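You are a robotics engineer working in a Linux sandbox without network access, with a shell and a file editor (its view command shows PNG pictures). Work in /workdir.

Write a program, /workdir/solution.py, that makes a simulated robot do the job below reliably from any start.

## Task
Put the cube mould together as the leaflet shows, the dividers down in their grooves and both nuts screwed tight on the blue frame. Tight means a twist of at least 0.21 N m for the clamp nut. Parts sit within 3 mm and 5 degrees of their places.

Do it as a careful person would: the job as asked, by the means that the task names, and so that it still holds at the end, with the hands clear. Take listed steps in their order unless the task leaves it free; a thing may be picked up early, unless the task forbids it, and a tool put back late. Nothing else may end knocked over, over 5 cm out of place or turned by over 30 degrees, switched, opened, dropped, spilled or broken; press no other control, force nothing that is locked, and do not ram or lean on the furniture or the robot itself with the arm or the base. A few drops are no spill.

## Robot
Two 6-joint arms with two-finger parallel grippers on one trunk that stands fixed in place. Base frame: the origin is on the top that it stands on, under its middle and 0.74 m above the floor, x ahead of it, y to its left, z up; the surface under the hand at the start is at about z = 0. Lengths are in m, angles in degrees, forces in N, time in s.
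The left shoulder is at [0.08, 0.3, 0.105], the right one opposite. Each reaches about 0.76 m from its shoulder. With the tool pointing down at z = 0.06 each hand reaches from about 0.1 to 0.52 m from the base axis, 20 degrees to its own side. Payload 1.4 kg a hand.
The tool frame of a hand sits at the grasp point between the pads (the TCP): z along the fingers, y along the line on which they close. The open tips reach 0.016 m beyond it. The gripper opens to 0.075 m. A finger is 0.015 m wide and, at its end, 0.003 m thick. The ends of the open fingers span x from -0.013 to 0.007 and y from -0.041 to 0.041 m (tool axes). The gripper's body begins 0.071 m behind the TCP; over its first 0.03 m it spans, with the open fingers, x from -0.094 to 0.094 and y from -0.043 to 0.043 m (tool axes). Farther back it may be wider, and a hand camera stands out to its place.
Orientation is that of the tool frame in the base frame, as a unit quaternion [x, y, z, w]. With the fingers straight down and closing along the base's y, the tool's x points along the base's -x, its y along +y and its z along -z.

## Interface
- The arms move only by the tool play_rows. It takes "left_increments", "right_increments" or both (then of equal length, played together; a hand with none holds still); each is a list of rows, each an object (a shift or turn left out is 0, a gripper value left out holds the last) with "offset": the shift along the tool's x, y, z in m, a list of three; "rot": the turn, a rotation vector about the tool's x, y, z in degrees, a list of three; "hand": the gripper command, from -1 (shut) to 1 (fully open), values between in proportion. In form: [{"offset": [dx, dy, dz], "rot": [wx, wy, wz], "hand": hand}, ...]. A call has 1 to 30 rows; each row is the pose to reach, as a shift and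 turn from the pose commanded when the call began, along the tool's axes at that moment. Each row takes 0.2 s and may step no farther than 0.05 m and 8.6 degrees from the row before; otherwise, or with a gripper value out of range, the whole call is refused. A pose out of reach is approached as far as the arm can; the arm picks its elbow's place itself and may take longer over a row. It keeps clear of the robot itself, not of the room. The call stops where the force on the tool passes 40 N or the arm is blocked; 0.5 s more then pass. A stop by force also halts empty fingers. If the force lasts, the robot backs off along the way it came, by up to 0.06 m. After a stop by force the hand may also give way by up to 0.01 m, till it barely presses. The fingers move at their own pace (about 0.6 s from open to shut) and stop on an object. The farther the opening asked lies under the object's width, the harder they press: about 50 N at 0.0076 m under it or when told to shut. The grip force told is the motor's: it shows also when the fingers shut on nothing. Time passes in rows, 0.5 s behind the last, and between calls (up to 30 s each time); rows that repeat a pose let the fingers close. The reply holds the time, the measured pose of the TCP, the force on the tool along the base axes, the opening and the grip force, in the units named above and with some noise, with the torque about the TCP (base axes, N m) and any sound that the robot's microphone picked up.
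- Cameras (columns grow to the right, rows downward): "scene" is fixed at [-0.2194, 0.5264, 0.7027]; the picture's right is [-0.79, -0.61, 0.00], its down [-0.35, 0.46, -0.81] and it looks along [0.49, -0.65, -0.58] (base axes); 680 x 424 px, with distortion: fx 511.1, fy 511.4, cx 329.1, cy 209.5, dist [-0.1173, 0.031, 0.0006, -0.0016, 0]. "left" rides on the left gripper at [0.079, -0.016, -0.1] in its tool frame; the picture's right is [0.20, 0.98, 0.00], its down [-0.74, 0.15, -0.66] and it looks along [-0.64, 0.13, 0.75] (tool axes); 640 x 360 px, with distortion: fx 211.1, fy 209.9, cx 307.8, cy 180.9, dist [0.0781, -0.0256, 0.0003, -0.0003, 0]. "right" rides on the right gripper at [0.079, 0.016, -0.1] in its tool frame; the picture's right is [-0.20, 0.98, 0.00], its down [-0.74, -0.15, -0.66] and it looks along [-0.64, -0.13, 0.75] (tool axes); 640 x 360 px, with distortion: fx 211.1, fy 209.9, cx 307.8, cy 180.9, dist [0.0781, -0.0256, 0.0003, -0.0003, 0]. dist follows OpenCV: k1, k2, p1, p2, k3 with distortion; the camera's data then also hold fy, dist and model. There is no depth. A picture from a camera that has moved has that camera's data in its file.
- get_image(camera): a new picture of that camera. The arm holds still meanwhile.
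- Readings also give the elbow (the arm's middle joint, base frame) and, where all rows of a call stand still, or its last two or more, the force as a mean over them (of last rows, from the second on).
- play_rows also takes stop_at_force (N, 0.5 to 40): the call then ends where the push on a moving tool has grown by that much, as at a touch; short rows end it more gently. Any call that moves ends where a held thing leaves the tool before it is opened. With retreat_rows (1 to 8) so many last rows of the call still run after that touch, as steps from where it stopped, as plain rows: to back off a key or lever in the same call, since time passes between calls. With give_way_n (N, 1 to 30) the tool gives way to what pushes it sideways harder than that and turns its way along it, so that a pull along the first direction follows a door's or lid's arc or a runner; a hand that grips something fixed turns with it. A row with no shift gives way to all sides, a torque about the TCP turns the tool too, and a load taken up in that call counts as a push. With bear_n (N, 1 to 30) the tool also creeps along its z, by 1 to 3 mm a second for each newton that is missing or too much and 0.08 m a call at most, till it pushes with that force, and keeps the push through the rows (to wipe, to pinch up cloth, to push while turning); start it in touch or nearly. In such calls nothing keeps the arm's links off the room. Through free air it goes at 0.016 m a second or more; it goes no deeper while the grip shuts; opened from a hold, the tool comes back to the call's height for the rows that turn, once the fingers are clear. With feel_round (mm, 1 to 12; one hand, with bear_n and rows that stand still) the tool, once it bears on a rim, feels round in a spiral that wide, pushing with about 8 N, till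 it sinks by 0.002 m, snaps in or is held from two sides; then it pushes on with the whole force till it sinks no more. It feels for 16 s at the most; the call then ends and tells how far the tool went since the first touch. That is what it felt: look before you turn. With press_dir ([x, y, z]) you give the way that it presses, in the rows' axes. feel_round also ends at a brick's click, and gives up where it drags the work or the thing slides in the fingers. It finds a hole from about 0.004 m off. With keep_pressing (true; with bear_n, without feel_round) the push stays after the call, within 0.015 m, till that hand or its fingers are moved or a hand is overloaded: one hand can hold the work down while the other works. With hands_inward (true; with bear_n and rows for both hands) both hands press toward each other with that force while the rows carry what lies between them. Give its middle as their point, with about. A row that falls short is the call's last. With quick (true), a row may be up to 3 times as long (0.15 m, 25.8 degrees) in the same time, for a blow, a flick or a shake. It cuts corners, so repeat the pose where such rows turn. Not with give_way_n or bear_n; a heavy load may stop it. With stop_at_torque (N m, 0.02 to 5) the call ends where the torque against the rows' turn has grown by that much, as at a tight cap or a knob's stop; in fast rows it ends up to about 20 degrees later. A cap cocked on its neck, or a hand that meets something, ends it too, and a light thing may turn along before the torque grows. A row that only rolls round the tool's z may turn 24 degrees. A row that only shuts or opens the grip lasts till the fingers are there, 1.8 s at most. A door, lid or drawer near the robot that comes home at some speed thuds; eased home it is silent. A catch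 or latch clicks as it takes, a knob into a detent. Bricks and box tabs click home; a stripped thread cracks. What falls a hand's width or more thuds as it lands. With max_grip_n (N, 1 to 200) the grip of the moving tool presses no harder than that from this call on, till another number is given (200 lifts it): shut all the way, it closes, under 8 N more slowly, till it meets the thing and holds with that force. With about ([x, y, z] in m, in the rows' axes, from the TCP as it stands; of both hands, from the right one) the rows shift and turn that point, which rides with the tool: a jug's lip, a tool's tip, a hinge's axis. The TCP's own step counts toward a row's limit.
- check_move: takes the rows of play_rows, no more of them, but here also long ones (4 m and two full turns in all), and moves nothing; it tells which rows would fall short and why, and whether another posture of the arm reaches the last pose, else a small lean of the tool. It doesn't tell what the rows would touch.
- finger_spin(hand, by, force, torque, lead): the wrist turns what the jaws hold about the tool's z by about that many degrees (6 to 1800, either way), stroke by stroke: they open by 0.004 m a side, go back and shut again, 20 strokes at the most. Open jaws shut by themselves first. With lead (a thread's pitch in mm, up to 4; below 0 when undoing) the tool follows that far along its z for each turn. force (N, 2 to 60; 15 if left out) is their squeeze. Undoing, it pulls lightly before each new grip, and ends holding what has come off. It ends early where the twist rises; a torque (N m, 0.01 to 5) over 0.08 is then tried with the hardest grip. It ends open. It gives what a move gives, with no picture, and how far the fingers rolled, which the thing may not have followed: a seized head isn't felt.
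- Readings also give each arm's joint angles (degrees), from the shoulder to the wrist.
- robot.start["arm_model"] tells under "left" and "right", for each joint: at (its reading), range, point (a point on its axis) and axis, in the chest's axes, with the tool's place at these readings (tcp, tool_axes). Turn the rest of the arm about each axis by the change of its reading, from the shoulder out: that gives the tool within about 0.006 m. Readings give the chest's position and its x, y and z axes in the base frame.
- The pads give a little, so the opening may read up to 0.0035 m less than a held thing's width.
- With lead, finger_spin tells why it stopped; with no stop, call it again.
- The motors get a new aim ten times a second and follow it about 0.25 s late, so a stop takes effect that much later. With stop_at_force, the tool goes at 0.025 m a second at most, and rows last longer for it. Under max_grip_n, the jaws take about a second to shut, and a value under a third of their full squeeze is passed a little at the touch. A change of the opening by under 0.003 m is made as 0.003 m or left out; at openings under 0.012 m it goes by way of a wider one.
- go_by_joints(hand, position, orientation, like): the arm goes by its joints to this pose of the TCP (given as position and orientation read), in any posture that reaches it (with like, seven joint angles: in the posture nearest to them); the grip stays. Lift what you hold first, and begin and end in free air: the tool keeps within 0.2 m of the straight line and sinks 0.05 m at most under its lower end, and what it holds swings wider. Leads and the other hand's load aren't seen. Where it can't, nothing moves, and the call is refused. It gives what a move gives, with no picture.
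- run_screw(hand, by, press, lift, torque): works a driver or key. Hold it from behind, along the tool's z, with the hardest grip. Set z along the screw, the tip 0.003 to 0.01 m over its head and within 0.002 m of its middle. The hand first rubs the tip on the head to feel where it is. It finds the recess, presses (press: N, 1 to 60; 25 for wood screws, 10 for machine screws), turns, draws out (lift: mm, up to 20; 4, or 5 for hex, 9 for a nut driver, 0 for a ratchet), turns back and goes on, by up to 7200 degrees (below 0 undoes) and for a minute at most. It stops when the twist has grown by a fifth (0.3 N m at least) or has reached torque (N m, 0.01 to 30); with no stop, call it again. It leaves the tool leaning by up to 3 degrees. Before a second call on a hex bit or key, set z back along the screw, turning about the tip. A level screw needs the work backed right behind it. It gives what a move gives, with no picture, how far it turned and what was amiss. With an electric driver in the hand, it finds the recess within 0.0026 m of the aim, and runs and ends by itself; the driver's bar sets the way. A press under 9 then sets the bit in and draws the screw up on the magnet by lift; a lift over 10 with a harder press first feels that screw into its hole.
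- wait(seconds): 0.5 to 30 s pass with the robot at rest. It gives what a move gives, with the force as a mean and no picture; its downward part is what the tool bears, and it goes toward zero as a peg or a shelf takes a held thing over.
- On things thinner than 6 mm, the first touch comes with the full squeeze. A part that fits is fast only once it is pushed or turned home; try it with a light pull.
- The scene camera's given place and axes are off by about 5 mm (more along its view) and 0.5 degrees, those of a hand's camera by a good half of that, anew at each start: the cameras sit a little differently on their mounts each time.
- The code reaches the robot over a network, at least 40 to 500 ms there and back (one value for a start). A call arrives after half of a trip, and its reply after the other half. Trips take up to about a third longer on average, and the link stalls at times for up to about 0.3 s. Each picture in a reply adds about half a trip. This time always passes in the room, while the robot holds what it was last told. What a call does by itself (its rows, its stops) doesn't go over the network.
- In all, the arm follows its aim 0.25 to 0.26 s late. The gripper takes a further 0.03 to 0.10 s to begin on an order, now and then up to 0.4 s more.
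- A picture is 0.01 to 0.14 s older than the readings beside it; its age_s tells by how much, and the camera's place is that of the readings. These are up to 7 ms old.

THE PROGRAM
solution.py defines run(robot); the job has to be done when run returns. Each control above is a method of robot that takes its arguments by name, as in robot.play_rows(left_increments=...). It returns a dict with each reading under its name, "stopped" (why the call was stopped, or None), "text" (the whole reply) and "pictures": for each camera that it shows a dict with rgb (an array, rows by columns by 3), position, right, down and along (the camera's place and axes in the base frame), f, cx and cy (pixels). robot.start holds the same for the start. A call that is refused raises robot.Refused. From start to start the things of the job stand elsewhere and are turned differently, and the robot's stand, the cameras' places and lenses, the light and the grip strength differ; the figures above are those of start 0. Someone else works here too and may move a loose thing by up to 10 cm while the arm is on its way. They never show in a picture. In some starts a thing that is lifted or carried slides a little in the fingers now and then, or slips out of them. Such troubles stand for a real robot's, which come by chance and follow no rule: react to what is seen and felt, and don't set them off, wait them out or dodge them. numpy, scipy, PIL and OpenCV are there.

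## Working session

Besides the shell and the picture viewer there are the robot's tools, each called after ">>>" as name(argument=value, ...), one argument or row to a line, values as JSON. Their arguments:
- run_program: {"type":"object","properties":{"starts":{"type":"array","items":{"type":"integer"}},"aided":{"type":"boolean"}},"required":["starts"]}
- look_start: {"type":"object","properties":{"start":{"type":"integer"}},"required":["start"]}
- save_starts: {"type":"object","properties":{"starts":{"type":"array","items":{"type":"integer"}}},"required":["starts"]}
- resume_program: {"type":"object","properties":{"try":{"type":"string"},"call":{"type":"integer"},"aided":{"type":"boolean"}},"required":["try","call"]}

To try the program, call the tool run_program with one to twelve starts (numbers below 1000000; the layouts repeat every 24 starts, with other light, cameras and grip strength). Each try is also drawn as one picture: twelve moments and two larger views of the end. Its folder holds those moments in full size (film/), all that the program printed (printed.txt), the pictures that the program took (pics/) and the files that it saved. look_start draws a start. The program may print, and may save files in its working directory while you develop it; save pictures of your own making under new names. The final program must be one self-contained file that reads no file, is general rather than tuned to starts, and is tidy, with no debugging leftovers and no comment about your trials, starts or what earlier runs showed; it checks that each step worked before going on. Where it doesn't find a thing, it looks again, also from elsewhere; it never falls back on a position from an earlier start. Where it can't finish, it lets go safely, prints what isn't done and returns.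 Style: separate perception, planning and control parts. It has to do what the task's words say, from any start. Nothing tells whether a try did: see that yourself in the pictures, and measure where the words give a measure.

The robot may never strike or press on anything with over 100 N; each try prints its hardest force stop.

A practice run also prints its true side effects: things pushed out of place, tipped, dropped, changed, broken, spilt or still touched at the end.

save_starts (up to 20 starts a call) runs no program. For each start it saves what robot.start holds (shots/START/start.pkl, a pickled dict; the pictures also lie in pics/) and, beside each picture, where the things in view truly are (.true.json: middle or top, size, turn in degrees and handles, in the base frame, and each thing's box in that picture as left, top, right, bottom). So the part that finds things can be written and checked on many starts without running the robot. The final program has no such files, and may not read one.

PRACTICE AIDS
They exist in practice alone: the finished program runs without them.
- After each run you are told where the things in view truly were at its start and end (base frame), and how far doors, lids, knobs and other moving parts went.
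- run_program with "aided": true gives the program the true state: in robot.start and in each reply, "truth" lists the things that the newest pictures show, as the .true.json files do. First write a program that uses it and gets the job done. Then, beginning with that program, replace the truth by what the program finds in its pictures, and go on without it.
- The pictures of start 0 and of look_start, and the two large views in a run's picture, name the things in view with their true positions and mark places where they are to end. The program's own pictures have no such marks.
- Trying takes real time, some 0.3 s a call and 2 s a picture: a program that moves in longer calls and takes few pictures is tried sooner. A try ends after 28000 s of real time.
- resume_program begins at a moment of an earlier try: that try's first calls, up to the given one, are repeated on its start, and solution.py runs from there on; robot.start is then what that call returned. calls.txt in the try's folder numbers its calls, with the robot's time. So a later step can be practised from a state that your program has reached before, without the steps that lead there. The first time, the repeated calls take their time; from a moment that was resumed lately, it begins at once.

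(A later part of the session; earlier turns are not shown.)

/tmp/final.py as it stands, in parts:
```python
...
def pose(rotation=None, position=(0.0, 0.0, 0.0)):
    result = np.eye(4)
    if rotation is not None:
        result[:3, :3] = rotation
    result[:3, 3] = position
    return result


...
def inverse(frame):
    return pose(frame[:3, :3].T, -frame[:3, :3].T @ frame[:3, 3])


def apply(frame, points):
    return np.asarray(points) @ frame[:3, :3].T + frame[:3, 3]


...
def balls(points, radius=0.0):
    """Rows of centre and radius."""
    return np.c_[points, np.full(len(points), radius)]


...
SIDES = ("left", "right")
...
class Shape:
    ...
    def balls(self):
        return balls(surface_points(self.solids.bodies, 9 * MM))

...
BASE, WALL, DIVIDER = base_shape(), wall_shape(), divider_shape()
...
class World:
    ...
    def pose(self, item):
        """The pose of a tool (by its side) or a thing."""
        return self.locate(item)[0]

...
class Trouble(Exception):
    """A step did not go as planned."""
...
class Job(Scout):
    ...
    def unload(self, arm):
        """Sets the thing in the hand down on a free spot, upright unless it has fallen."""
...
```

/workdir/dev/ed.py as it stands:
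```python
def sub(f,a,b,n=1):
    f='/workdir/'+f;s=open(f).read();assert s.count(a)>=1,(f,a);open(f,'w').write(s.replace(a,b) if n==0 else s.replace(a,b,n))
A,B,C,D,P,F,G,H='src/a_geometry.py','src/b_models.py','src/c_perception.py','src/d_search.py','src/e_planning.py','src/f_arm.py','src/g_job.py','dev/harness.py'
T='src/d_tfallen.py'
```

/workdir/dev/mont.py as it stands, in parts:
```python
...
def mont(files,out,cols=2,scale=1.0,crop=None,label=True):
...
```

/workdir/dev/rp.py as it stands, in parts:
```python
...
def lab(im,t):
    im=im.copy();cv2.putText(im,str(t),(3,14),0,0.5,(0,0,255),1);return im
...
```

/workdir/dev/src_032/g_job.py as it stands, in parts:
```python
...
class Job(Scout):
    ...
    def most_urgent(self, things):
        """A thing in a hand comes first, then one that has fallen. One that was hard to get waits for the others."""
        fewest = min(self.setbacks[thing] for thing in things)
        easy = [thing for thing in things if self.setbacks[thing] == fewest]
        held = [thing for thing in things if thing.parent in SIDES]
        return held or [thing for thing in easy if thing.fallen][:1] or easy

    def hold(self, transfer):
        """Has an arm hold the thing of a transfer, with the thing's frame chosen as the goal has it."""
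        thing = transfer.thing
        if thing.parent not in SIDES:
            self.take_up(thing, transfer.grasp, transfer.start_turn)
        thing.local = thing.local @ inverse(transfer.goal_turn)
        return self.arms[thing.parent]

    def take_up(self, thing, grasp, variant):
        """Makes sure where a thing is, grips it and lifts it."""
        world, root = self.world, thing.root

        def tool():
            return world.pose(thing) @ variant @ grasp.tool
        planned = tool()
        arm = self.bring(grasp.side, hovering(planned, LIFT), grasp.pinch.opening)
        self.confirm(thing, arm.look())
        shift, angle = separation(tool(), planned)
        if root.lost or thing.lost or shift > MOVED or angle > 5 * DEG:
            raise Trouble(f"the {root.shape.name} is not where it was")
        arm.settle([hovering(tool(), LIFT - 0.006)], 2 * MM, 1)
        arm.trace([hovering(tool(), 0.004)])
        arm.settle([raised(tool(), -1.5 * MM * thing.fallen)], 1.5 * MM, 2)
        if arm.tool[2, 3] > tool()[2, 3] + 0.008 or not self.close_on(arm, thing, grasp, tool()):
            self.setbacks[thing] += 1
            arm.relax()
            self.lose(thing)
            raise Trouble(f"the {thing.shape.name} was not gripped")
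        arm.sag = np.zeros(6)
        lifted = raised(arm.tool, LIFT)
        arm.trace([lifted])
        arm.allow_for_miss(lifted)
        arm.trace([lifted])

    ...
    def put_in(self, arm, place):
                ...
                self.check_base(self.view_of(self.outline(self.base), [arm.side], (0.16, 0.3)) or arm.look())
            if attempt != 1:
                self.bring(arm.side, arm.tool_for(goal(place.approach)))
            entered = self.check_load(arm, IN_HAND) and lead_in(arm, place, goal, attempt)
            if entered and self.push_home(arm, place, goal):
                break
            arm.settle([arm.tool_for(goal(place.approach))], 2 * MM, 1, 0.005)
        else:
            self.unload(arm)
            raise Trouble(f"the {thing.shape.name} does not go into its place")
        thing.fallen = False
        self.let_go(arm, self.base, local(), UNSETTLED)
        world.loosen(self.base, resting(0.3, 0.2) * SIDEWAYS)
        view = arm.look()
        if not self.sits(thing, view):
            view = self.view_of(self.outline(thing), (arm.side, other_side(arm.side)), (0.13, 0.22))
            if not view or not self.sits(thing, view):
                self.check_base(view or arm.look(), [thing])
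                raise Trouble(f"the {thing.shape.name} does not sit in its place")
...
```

View /workdir/runs/039_start217/film.png

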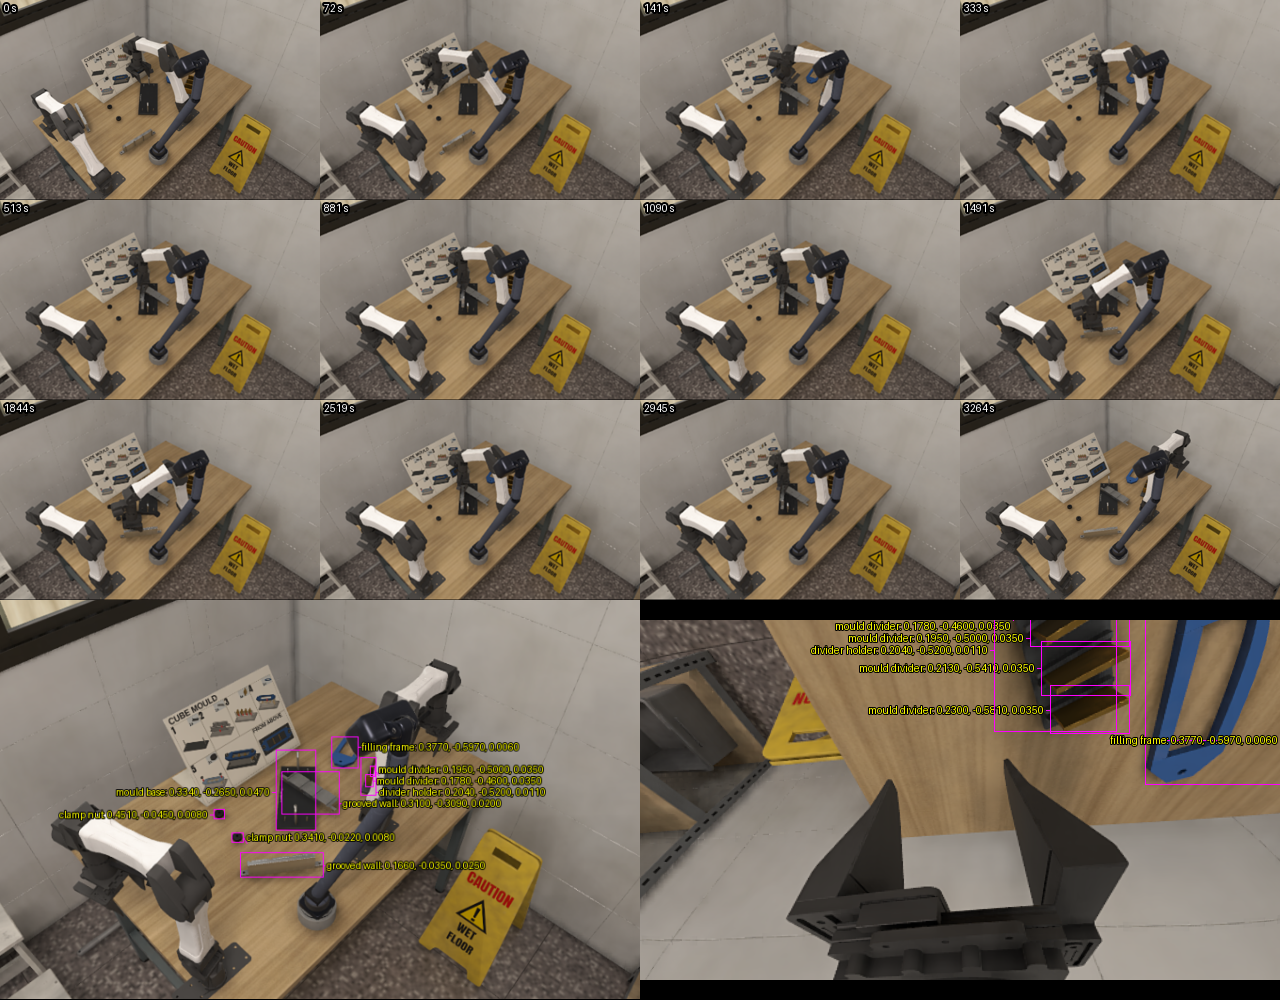

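```bash
cd /workdir; export OMP_NUM_THREADS=1; python3 - <<'E'
import sys,re;sys.path.insert(0,'/workdir/dev')
from rp import *
d='/workdir/runs/039_start217/pics/'
ims=[lab(cv2.resize(cv2.imread(d+f'{n:03d}_right.png'),None,fx=.7,fy=.7,interpolation=cv2.INTER_AREA),n) for n in (65,73,76,78,81,83,86,99,101)]
mont(ims,'/workdir/pics/m.png',3)
E
cat dev/graft.py | head -40; grep -n "^def \|^class \|    def " src/e_planning.py
```

```text
"""replays a try with its own program, with some definitions replaced by the present ones from the given call on"""
import sys,ast;sys.path.insert(0,'/workdir/dev')
from rp import *
def graft(ns,names):
    tree=ast.parse(open('/tmp/final.py').read())
    for node in tree.body:
        nm=getattr(node,'name',None) or (isinstance(node,ast.Assign) and getattr(node.targets[0],'id',None))
        if nm in names: exec(compile(ast.Module([node],[]),'/tmp/final.py','exec'),ns)
def state(st,call,names,run='*',early=(),at=0):
    def hook(ns,R):
        if early:
            v=ns['World'].view
            def view(s,*a):
                if R.n>=at and not ns.get('_g'): ns['_g']=1;graft(ns,early)
                return v(s,*a)
            ns['World'].view=view
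    ns,job,_,L=rp(st,call,run=run,hook=hook);graft(ns,names);return ns,job,L
12:def map_room(world, top):
22:class Space:
25:    def __init__(self, world, side, gap, ignored=()):
43:    def clearance(self, joints, travelling=True):
63:    def read_gap(self, joints):
68:    def passable(self, start, end, rooms):
79:    def route(self, start, goal):
99:    def detours(self, start, goal):
118:def travel_length(start, end):
123:def folded(side, swing, lean=5 * DEG, out=0.2):
129:def parking_postures(world, side):
141:def viewpoints(world, side, points, distances, random):
169:def nearest_side(position):
185:class Grasp:
188:    def __init__(self, side, tool, pinch, cost=0.0):
192:def tool_at(spot, yaw, lean, lowest=1.5 * MM, held=PAD_MIDDLE):
199:def grasps_from_above(shape, pinch, spots, yaws, leans, lies=(UPRIGHT,), lowest=(1.5 * MM,), held=PAD_MIDDLE):
208:class Handling:
215:    def __init__(self, turns, grasps, rescues, halfway=()):
219:    def turns_from_above(self, frame, grasp):
225:def wall_handling():
226:    def spots(height):
235:def divider_handling():
249:def frame_handling():
250:    def rail_grasps(*xs):
256:def nut_handling():
272:def reach_cost(world, side, tools):
282:def crowding_cost(space, tools, leeway=0.0):
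291:class Station:
294:    def __init__(self, planner, parent, local, rise=LIFT, taking=False):
299:    def tools(self, grasp, variant, heights):
302:    def options(self, grasp):
304:        def cost(variant, heights):
310:    def bound(self, grasp):
313:    def rating(self, grasp):
325:class Transfer:
328:    def __init__(self, thing, grasp, start, goal):
335:class Planner:
341:    def __init__(self, world, thing, cornered=False):
350:    def between(self, grasps, start, goals):
360:    def direct(self, goals):
363:    def usable(self, grasps, stations, lie=None):
371:    def staged(self, goals, most=np.inf, lie=UPRIGHT):
386:    def room_for(self, frame):
391:    def free_spots(self, lie=UPRIGHT):
400:    def set_aside(self, lie=UPRIGHT):
406:    def rescue(self):
410:    def by_halfway(self):
416:def plan_next(world, things, parent, places):
434:def goes_directly(thing):
439:class Handover:
442:    def __init__(self, planner, giving, taking, frame):
451:    def free(self, planner):
466:def plan_handover(world, thing):
481:def plan_strokes(world, nut, seat, step):
500:def stroke_entry(world, side, seat, stroke):
```

View /workdir/pics/m.png

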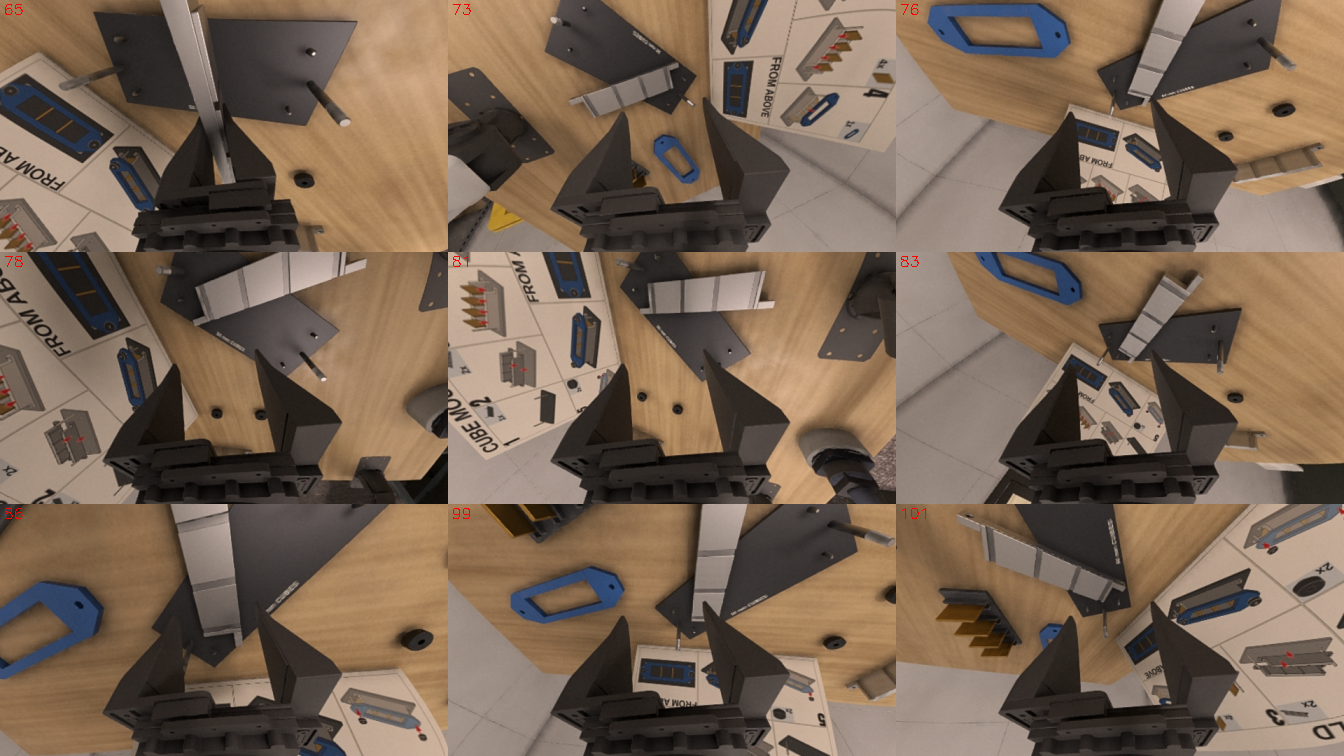

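```bash
cd /workdir; export OMP_NUM_THREADS=1; python3 - <<'E'
import sys;sys.path.insert(0,'dev')
from ed import *
sub(G,'''        """A thing in a hand comes first, then one that has fallen. One that was hard to get waits for the others."""
        fewest = min(self.setbacks[thing] for thing in things)
        easy = [thing for thing in things if self.setbacks[thing] == fewest]
        held = [thing for thing in things if thing.parent in SIDES]
        return held or [thing for thing in easy if thing.fallen][:1] or easy
''','''        """A thing in a hand comes first, then one that has fallen.

        One that gave trouble waits for the others, unless it lies in their way on the base.
        """
        fewest = min(self.setbacks[thing] for thing in things)
        easy = [thing for thing in things if self.setbacks[thing] == fewest]
        held = [thing for thing in things if thing.parent in SIDES]
        fallen = [thing for thing in [*filter(self.over_base, things), *easy] if thing.fallen]
        return held or fallen[:1] or easy

    def over_base(self, thing):
        points = apply(inverse(self.world.pose(self.base)) @ self.world.pose(thing), thing.shape.balls[:, :3])
        return (np.abs(points[:, :2]) < BASE.solids.high[:2]).all(1).any()
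''')
sub(G,'''        else:
            self.unload(arm)
            raise Trouble(f"the {thing.shape.name} does not go''','''        else:
            self.setbacks[thing] += 1
            self.unload(arm)
            raise Trouble(f"the {thing.shape.name} does not go''')
E
dev/mk.sh; sed -n 172,435p src/e_planning.py; sed -n 84,101p runs/039_start217/calls.txt | tr '\n' ';'
```

```text
# ======================================================================================
# Planning: grasps and transfers
# ======================================================================================

Pinch = collections.namedtuple("Pinch", "width opening release")
PAD_MIDDLE, PAD_END = np.array([-3, 0, 0]) * MM, np.array([0.5, 0, 10]) * MM
LEANS = sorted(range(-54, 55, 6), key=abs)
BOTH_WAYS, SHALLOW = (0, 180), (0.8 * MM, 2.5 * MM)
# The ways in which a thing may lie, as degrees about its x and y.
UPRIGHT, UPSIDE_DOWN, ROLLED, ROLLED_BACK, PITCHED = (0, 0), (180, 0), (90, 0), (-90, 0), (0, 90)


class Grasp:
    """An arm's tool pose in the frame of a thing, with the width gripped and the openings to take and to release."""

    def __init__(self, side, tool, pinch, cost=0.0):
        self.side, self.tool, self.pinch, self.cost = side, tool, pinch, cost


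def tool_at(spot, yaw, lean, lowest=1.5 * MM, held=PAD_MIDDLE):
    """The tool pose that has its held point at a spot, raised so that the fingers stay above the lowest level."""
    rotation = turn(Z * yaw * DEG) @ turn(Y * lean * DEG) @ DOWN
    tool = pose(rotation, spot - rotation @ held)
    return raised(tool, max(0.0, lowest - apply(tool, FINGER.corners)[:, 2].min()))


def grasps_from_above(shape, pinch, spots, yaws, leans, lies=(UPRIGHT,), lowest=(1.5 * MM,), held=PAD_MIDDLE):
    """Grasps of a thing that lies in one of some ways. A spot is x, y, z and a cost, and the cheapest come first."""
    tools = [(inverse(shape.lying(*lie)) @ tool_at(spot, yaw, lean, level, held),
              cost + (lean / 20) ** 2 + (level - lowest[0]) / MM)
             for (*spot, cost), yaw, lean, lie, level in itertools.product(spots, yaws, leans, lies, lowest)]
    return [Grasp(side, tool, pinch, cost) for tool, cost in sorted(tools, key=lambda entry: entry[1]) for side in SIDES
            if shape.solids.clearance(moved_balls(tool, WRIST_BALLS), FAR) > 4 * MM]


class Handling:
    """How a kind of thing is handled.

    It is the same again after each of the turns. It is mounted with one of the grasps; the rescues are
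    for when it has fallen over, and it may be left in one of the halfway lies while it is being set upright.
    """

    def __init__(self, turns, grasps, rescues, halfway=()):
        self.turns, self.grasps, self.rescues, self.halfway = turns, grasps, rescues, halfway
        self.pinch = grasps[0].pinch

    def turns_from_above(self, frame, grasp):
        """The turns of a thing at this pose with which the grasp comes from above."""
        _, closing, pointing = (frame[2, :3] @ np.array(self.turns)[:, :3, :3] @ grasp.tool[:3, :3]).T
        return list(itertools.compress(self.turns, (pointing < -0.45) & (np.abs(closing) < 0.65)))


def wall_handling():
    def spots(height):
        return [(x * MM, 0, height, abs(x) / 10) for x in (0, 15, -15, 30, -30, 55, -55)]
    grasps = functools.partial(grasps_from_above, WALL, yaws=BOTH_WAYS)
    across_width, across_height = Pinch(WALL_WIDTH, 0.042, 0.028), Pinch(WALL_HEIGHT, FULL_GAP, FULL_GAP)
    rescues = grasps(across_height, spots(0.0), leans=(0, 15, -15, 30, -30, 42, -42), lies=[ROLLED, ROLLED_BACK])
    rescues += grasps(across_width, spots(0.037), leans=(0, 24, -24), lies=[UPSIDE_DOWN])
    return Handling([np.eye(4)], grasps(across_width, spots(0.037), leans=LEANS), rescues)


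def divider_handling():
    grasps = functools.partial(grasps_from_above, DIVIDER)
    top_spots = [(0, y * MM, 0.048, abs(y) / 7) for y in (0, 7, -7)]
    flat_spots = [(x * MM, 0, 0, abs(x) / 10) for x in (0, 12, -12)]
    side_spots = [(x * MM, 0, height * MM, 4 + abs(x) / 2) for x in (0, 3, -3, 6, -6) for height in (42, 50)]
    across_thickness = Pinch(DIVIDER_THICK, 0.022, 0.014)
    rescues = grasps(Pinch(DIVIDER_WIDTH, FULL_GAP, 0.07), flat_spots, [0], LEANS, [PITCHED], SHALLOW)
    rescues += grasps(Pinch(WALL_HEIGHT, 0.072, 0.065), [(0, 0, 0, 2)], [90], LEANS[:9], [PITCHED], SHALLOW)
    rescues += grasps(across_thickness, [(0, 0, 0.05, 0)], [90], LEANS, [ROLLED])
    rescues += grasps(Pinch(WALL_HEIGHT, 0.062, 0.06), side_spots, [0], LEANS[:11], [ROLLED], held=PAD_END)
    return Handling(DIVIDER.half_turns(), grasps(across_thickness, top_spots, [90], LEANS[:11]), rescues,
                    [PITCHED, ROLLED])


def frame_handling():
    def rail_grasps(*xs):
        spots = [(x * MM, 0.033, 0, abs(x) / 10) for x in xs]
        return grasps_from_above(FRAME, Pinch(0.016, 0.04, 0.026), spots, BOTH_WAYS, LEANS[:15])
    return Handling(FRAME.half_turns(), rail_grasps(0), rail_grasps(25, -25, 50, -50))


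def nut_handling():
    grasps = functools.partial(grasps_from_above, NUT)
    wide, narrow = Pinch(2 * NUT_RADIUS, 0.052, 0.042), Pinch(2 * NUT_RADIUS, 0.038, 0.038)
    rescues = [grasp for pinch, cost in ((wide, 0), (narrow, 2))
               for height, lie in ((0.011, UPRIGHT), (0.005, UPSIDE_DOWN))
               for grasp in grasps(pinch, [(0, 0, height, cost)], [0], LEANS, [lie], held=PAD_END)]
    rescues += grasps(narrow, [(0.003, 0, NUT_RADIUS, 2)], BOTH_WAYS, LEANS[:5], [PITCHED], held=PAD_END)
    return Handling([flat_pose(0, 0, yaw * DEG) for yaw in range(0, 360, 20)],
                    grasps(wide, [(0, 0, 0.02, 0)], [0], LEANS), rescues, [PITCHED])


HANDLING = {WALL: wall_handling(), DIVIDER: divider_handling(), FRAME: frame_handling(), NUT: nut_handling()}
NUT_PINCH = HANDLING[NUT].pinch
LIFT, SAG, STAND_OFF = 0.042, 0.012, 0.09


def reach_cost(world, side, tools):
    """Grows as these tool poses come near the ends of the arm's reach; infinite beyond."""
    room = np.inf
    for tool in tools:
        room = min(room, joint_room(world.joints_for(side, tool)))
        if room < 1.5 * DEG:
            return np.inf
    return 2 * max(0.0, 1 - room / (12 * DEG)) ** 3


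def crowding_cost(space, tools, leeway=0.0):
    """Grows as the arm comes near other things at these tool poses; infinite where it would touch them."""
    postures = [space.world.joints_for(space.side, tool) for tool in tools]
    least = min(space.clearance(joints, travelling=False) for joints in postures)
    if least < 0.5 * MM - leeway:
        return np.inf
    return 4 * max(0.0, 1 - least / 0.008) ** 3 + 3 * max(0.0, 1 - min(map(space.read_gap, postures)) / 0.035) ** 2


class Station:
    """A pose at which a thing is taken up or else set down, relative to a parent, and the height to come from."""

    def __init__(self, planner, parent, local, rise=LIFT, taking=False):
        self.planner, self.parent, self.local, self.rise, self.taking = planner, parent, local, rise, taking
        self.frame = planner.world.pose(parent) @ local
        self.options, self.rating = functools.cache(self.options), functools.cache(self.rating)

    def tools(self, grasp, variant, heights):
        return [hovering(self.frame @ variant @ grasp.tool, height) for height in heights]

    def options(self, grasp):
        """The reach costs of a grasp for the thing's equal turns that are in reach, the least first."""
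        def cost(variant, heights):
            return reach_cost(self.planner.world, grasp.side, self.tools(grasp, variant, heights))
        costs = [(max(cost(variant, (self.rise, 0)), min(cost(variant, [self.rise + SAG]), 3)), variant)
                 for variant in self.planner.handling.turns_from_above(self.frame, grasp)]
        return sorted((entry for entry in costs if entry[0] < np.inf), key=lambda entry: entry[0])

    def bound(self, grasp):
        return self.options(grasp)[0][0] if self.options(grasp) else np.inf

    def rating(self, grasp):
        """The whole cost of a grasp here, and the turn of the thing that goes with it."""
        best = np.inf, None
        for cost, variant in self.options(grasp):
            if cost < best[0]:
                space = self.planner.space(grasp.side, grasp.pinch.opening if self.taking else grasp.pinch.release)
                leeway = 3 * MM * (self.planner.cornered and self is self.planner.start)
                cost += crowding_cost(space, self.tools(grasp, variant, np.linspace(0, self.rise, 3)), leeway)
                best = min(best, (cost, variant), key=lambda entry: entry[0])
        return best


class Transfer:
    """One arm's way of taking a thing from a station (None if it is in the hand) to another."""

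    def __init__(self, thing, grasp, start, goal):
        self.thing, self.grasp, self.goal = thing, grasp, goal
        start_cost, self.start_turn = start.rating(grasp) if start else (0.0, None)
        goal_cost, self.goal_turn = goal.rating(grasp) if start_cost < np.inf else (np.inf, None)
        self.cost = grasp.cost + start_cost + goal_cost


class Planner:
    """Plans how one thing gets to a goal, directly or by way of a free spot on the table.

    A cornered thing may be taken with any grasp, and the fingers may graze what is next to it.
    """

    def __init__(self, world, thing, cornered=False):
        self.world, self.thing, self.handling, self.cornered = world, thing, HANDLING[thing.shape], cornered
        self.space = functools.cache(lambda side, gap: Space(world, side, gap, [thing]))
        if thing.parent in SIDES:
            self.start, self.grasps = None, [Grasp(thing.parent, inverse(world.local_pose(thing)), thing.pinch)]
        else:
            self.start = Station(self, thing.parent, world.local_pose(thing), taking=True)
            self.grasps = self.handling.grasps + self.handling.rescues * (thing.fallen or cornered)

    def between(self, grasps, start, goals):
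        """The cheapest transfer from the start to one of the goals, or None."""
        best, least = None, np.inf
        for grasp, goal in itertools.product(grasps, goals):
            if grasp.cost < least and grasp.cost + goal.bound(grasp) + (start.bound(grasp) if start else 0) < least:
                transfer = Transfer(self.thing, grasp, start, goal)
                if transfer.cost < least:
                    best, least = transfer, transfer.cost
        return best

    def direct(self, goals):
        return self.between(self.grasps, self.start, goals)

    def usable(self, grasps, stations, lie=None):
        """The first few grasps that can be had at one of the stations, and in a lie on the table if one is given."""
        if lie:
            grasps = (grasp for grasp in grasps if self.handling.turns_from_above(self.thing.shape.lying(*lie), grasp))
        grasps = (grasp for grasp in grasps
                  if any(not station or station.rating(grasp)[0] < np.inf for station in stations))
        return list(itertools.islice(grasps, 120 if self.thing.fallen else 16))

    def staged(self, goals, most=np.inf, lie=UPRIGHT):
        """The first of two transfers that cost less than the most, or None."""
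        grasps = self.usable(self.grasps, [self.start], lie)
        onward = self.usable(self.handling.grasps + self.handling.rescues * any(lie), goals, lie)
        best, found = None, 0
        for frame in self.free_spots(lie) if onward and grasps else []:
            first = self.between(grasps, self.start, [Station(self, None, frame)])
            second = first and self.between(onward, Station(self, None, frame, taking=True), goals)
            if second and first.cost + second.cost < most:
                best, most = first, first.cost + second.cost
            found += bool(second)
            if found >= (8 if self.thing.fallen else 25):
                break
        return best

    def room_for(self, frame):
        """How far the thing at this pose would be from all others, up to FAR."""
        return min(solids.clearance(moved_balls(local @ frame, self.thing.shape.balls), FAR)
                   for solids, local, _ in self.space(SIDES[0], FULL_GAP).obstacles)

    def free_spots(self, lie=UPRIGHT):
        """Some hundred poses on the table with room round them, in a mixed order."""
        shape, table = self.thing.shape, self.world.table
        spots = np.random.default_rng(0).uniform((0.08, table.low[1], -np.pi), (*table.high[:2], np.pi), (8000, 3))
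        frames = (flat_pose(x, y, yaw) @ shape.lying(*lie) for x, y, yaw in spots
                  if min(np.hypot(*((x, y) - FOOT[side][:2])) for side in SIDES) < 0.45)
        frames = (frame for frame in frames if table.depth(balls(apply(frame, shape.solids.corners))) > 0.08)
        return itertools.islice((frame for frame in frames if self.room_for(frame) > 0.022), 400)

    def set_aside(self, lie=UPRIGHT):
        """A cheap transfer to any free spot, or None."""
        grasps = self.usable(self.grasps, [self.start], lie)
        transfers = (self.between(grasps, self.start, [Station(self, None, frame)]) for frame in self.free_spots(lie))
        return min(itertools.islice(filter(None, transfers), 8), key=lambda transfer: transfer.cost, default=None)

    def rescue(self):
        """The transfer to begin with, to get the thing to stand free on the table, or None."""
        return self.set_aside() or (self.by_halfway() if self.thing.fallen else None)

    def by_halfway(self):
        """The first of two transfers that set a fallen thing upright on the table, or None."""
        uprights = [Station(self, None, frame) for frame in itertools.islice(self.free_spots(), 10)]
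        return next(filter(None, (self.staged(uprights, lie=lie) for lie in self.handling.halfway)), None)


def plan_next(world, things, parent, places):
    """The transfer to begin with, to get the things to the places, and its place (None for the table)."""
    planners = [Planner(world, thing) for thing in things]
    goals = [[Station(planner, parent, place.local, place.approach) for place in places] for planner in planners]
    direct = [[planner.direct([goal]) if goes_directly(planner.thing) else None for goal in row]
              for planner, row in zip(planners, goals)]
    costs = np.array([[min(transfer.cost, 8.0) if transfer else 8.0 for transfer in row] for row in direct])
    for row, column in sorted(zip(*linear_sum_assignment(costs)), key=lambda pair: costs[pair]):
        transfer = direct[row][column]
        if costs[row, column] > 2.5 and (things[row].shape is not DIVIDER or not transfer):
            staging = planners[row].staged(goals[row], transfer.cost - 1.5 if transfer else np.inf)
            if staging:
                return staging, None
        if transfer:
            return transfer, places[column]
    return things[0].fallen and planners[0].rescue() or Planner(world, things[0], cornered=True).rescue(), None


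def goes_directly(thing):
    """A fallen wall or nut could be the wrong way round, so it is first stood on the table and looked at."""
84 203.6 s get_image;85 206.2 s play_rows;86 206.4 s get_image;87 224.1 s play_rows;88 227.2 s play_rows;89 227.3 s get_image;90 229.1 s play_rows;91 230.1 s play_rows;92 231.7 s play_rows;93 232.7 s play_rows;94 234.3 s play_rows;95 236.2 s play_rows;96 237.3 s play_rows;97 240.0 s play_rows;98 240.1 s get_image;99 241.9 s play_rows;100 242.9 s play_rows;101 245.0 s play_rows;
```

>>> run_program(
  starts=[217],
)

```text
start 217: the program ran to its end; ended at 1277 s after 601 calls; force stops 0; side effects: none; picture: runs/040_start217/film.png
truly, at the start (base frame, m): mould base middle [0.333, -0.265, 0.047], turned 133.0 degrees; grooved wall middle [0.503, 0.125, 0.025], turned -15.0 degrees; grooved wall middle [0.138, 0.014, 0.025], turned -99.0 degrees; mould divider middle [0.178, -0.46, 0.035], turned -67.0 degrees; mould divider middle [0.195, -0.5, 0.035], turned -67.0 degrees; mould divider middle [0.213, -0.541, 0.035], turned -67.0 degrees; mould divider middle [0.23, -0.581, 0.035], turned -67.0 degrees; filling frame middle [0.377, -0.597, 0.006], turned -72.0 degrees; clamp nut middle [0.451, -0.045, 0.008], turned -11.0 degrees; clamp nut middle [0.341, -0.022, 0.008], turned 24.0 degrees; leaflet middle [0.604, -0.25, 0.133], turned -90.0 degrees; divider holder middle [0.204, -0.52, 0.011], turned -67.0 degrees
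truly, at the end (base frame, m): mould base middle [0.333, -0.265, 0.047], turned 133.0 degrees; grooved wall middle [0.358, -0.243, 0.037], turned -47.0 degrees; grooved wall middle [0.309, -0.287, 0.037], turned 133.0 degrees; mould divider middle [0.352, -0.285, 0.037], turned -48.0 degrees; mould divider middle [0.314, -0.244, 0.037], turned -47.0 degrees; mould divider middle [0.391, -0.327, 0.037], turned -47.0 degrees; filling frame middle [0.334, -0.265, 0.068], turned -47.0 degrees; clamp nut middle [0.415, -0.353, 0.082], turned -98.0 degrees; clamp nut middle [0.252, -0.177, 0.082], turned 7.0 degrees; divider holder middle [0.204, -0.52, 0.011], turned -67.0 degrees
[601] The mould is assembled.
```

```bash
cd /workdir; ls; ls runs | tail -20; cat dev/mk.sh; wc -l src/*.py; grep -n "Trouble\|slip\|fallen" runs/040_start217/log.txt | head -20; cat runs/040_start217/printed.txt | tail
```

```text
dev
pics
runs
shots
solution.py
src
start0
tools_show.py
038_start600010
038_start600012
038_start600013
038_start600014
038_start600016
038_start600018
038_start600020
039_start216
039_start217
039_start218
039_start219
039_start220
039_start221
039_start222
039_start223
039_start224
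039_start225
039_start226
039_start227
040_start217
#!/bin/bash
cd /workdir; for f in src/*.py; do cat $f; echo; echo; done | python3 -c "import sys,re;print(re.sub(r\"\\n{4,}\",\"\\n\\n\\n\",sys.stdin.read()).rstrip())" > /tmp/final.py; cat /tmp/final.py dev/harness.py "$@" > solution.py; python3 -c "import ast;ast.parse(open('solution.py').read())"
   212 src/a_geometry.py
   301 src/b_models.py
   368 src/c_perception.py
   261 src/d_search.py
   153 src/d_tfallen.py
   507 src/e_planning.py
   196 src/f_arm.py
   748 src/g_job.py
  2746 total
33:[39] take_up wall right lean 0 at [ 3. -0. 37.] width 16 fallen False
53:[71] take_up wall left lean 12 at [-2.93  0.   36.38] width 16 fallen False
57:[84] PRINT Trouble: the left arm was stopped: stopped in row 6 (left hand): the held thing left the tool; the commanded pose is now the measured one
61:[94] find_fallen 3 wall [401.  52.  25.] up [0.   0.01 1.  ] []
63:[99] find_fallen 5 wall [400.  52.  25.] up [ 0. -0.  1.] []
66:[101] take_up wall right lean 18 at [-2.85  0.   36.07] width 16 fallen False
86:[131] take_up divider right lean 6 at [-0.   -2.98 47.69] width 6 fallen False
109:[163] take_up divider right lean 6 at [-0.   -2.98 47.69] width 6 fallen False
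132:[193] take_up divider right lean 6 at [-0.   -2.98 47.69] width 6 fallen False
155:[225] take_up divider right lean 6 at [-0.   -2.98 47.69] width 6 fallen False
179:[257] take_up frame right lean 0 at [ 3.  33.  17.5] width 16 fallen False
200:[284] take_up nut right lean 0 at [-3.  0. 20.] width 29 fallen False
218:[308] take_up nut right lean 6 at [-2.98  0.   20.31] width 29 fallen False
[601] The mould is assembled.
```

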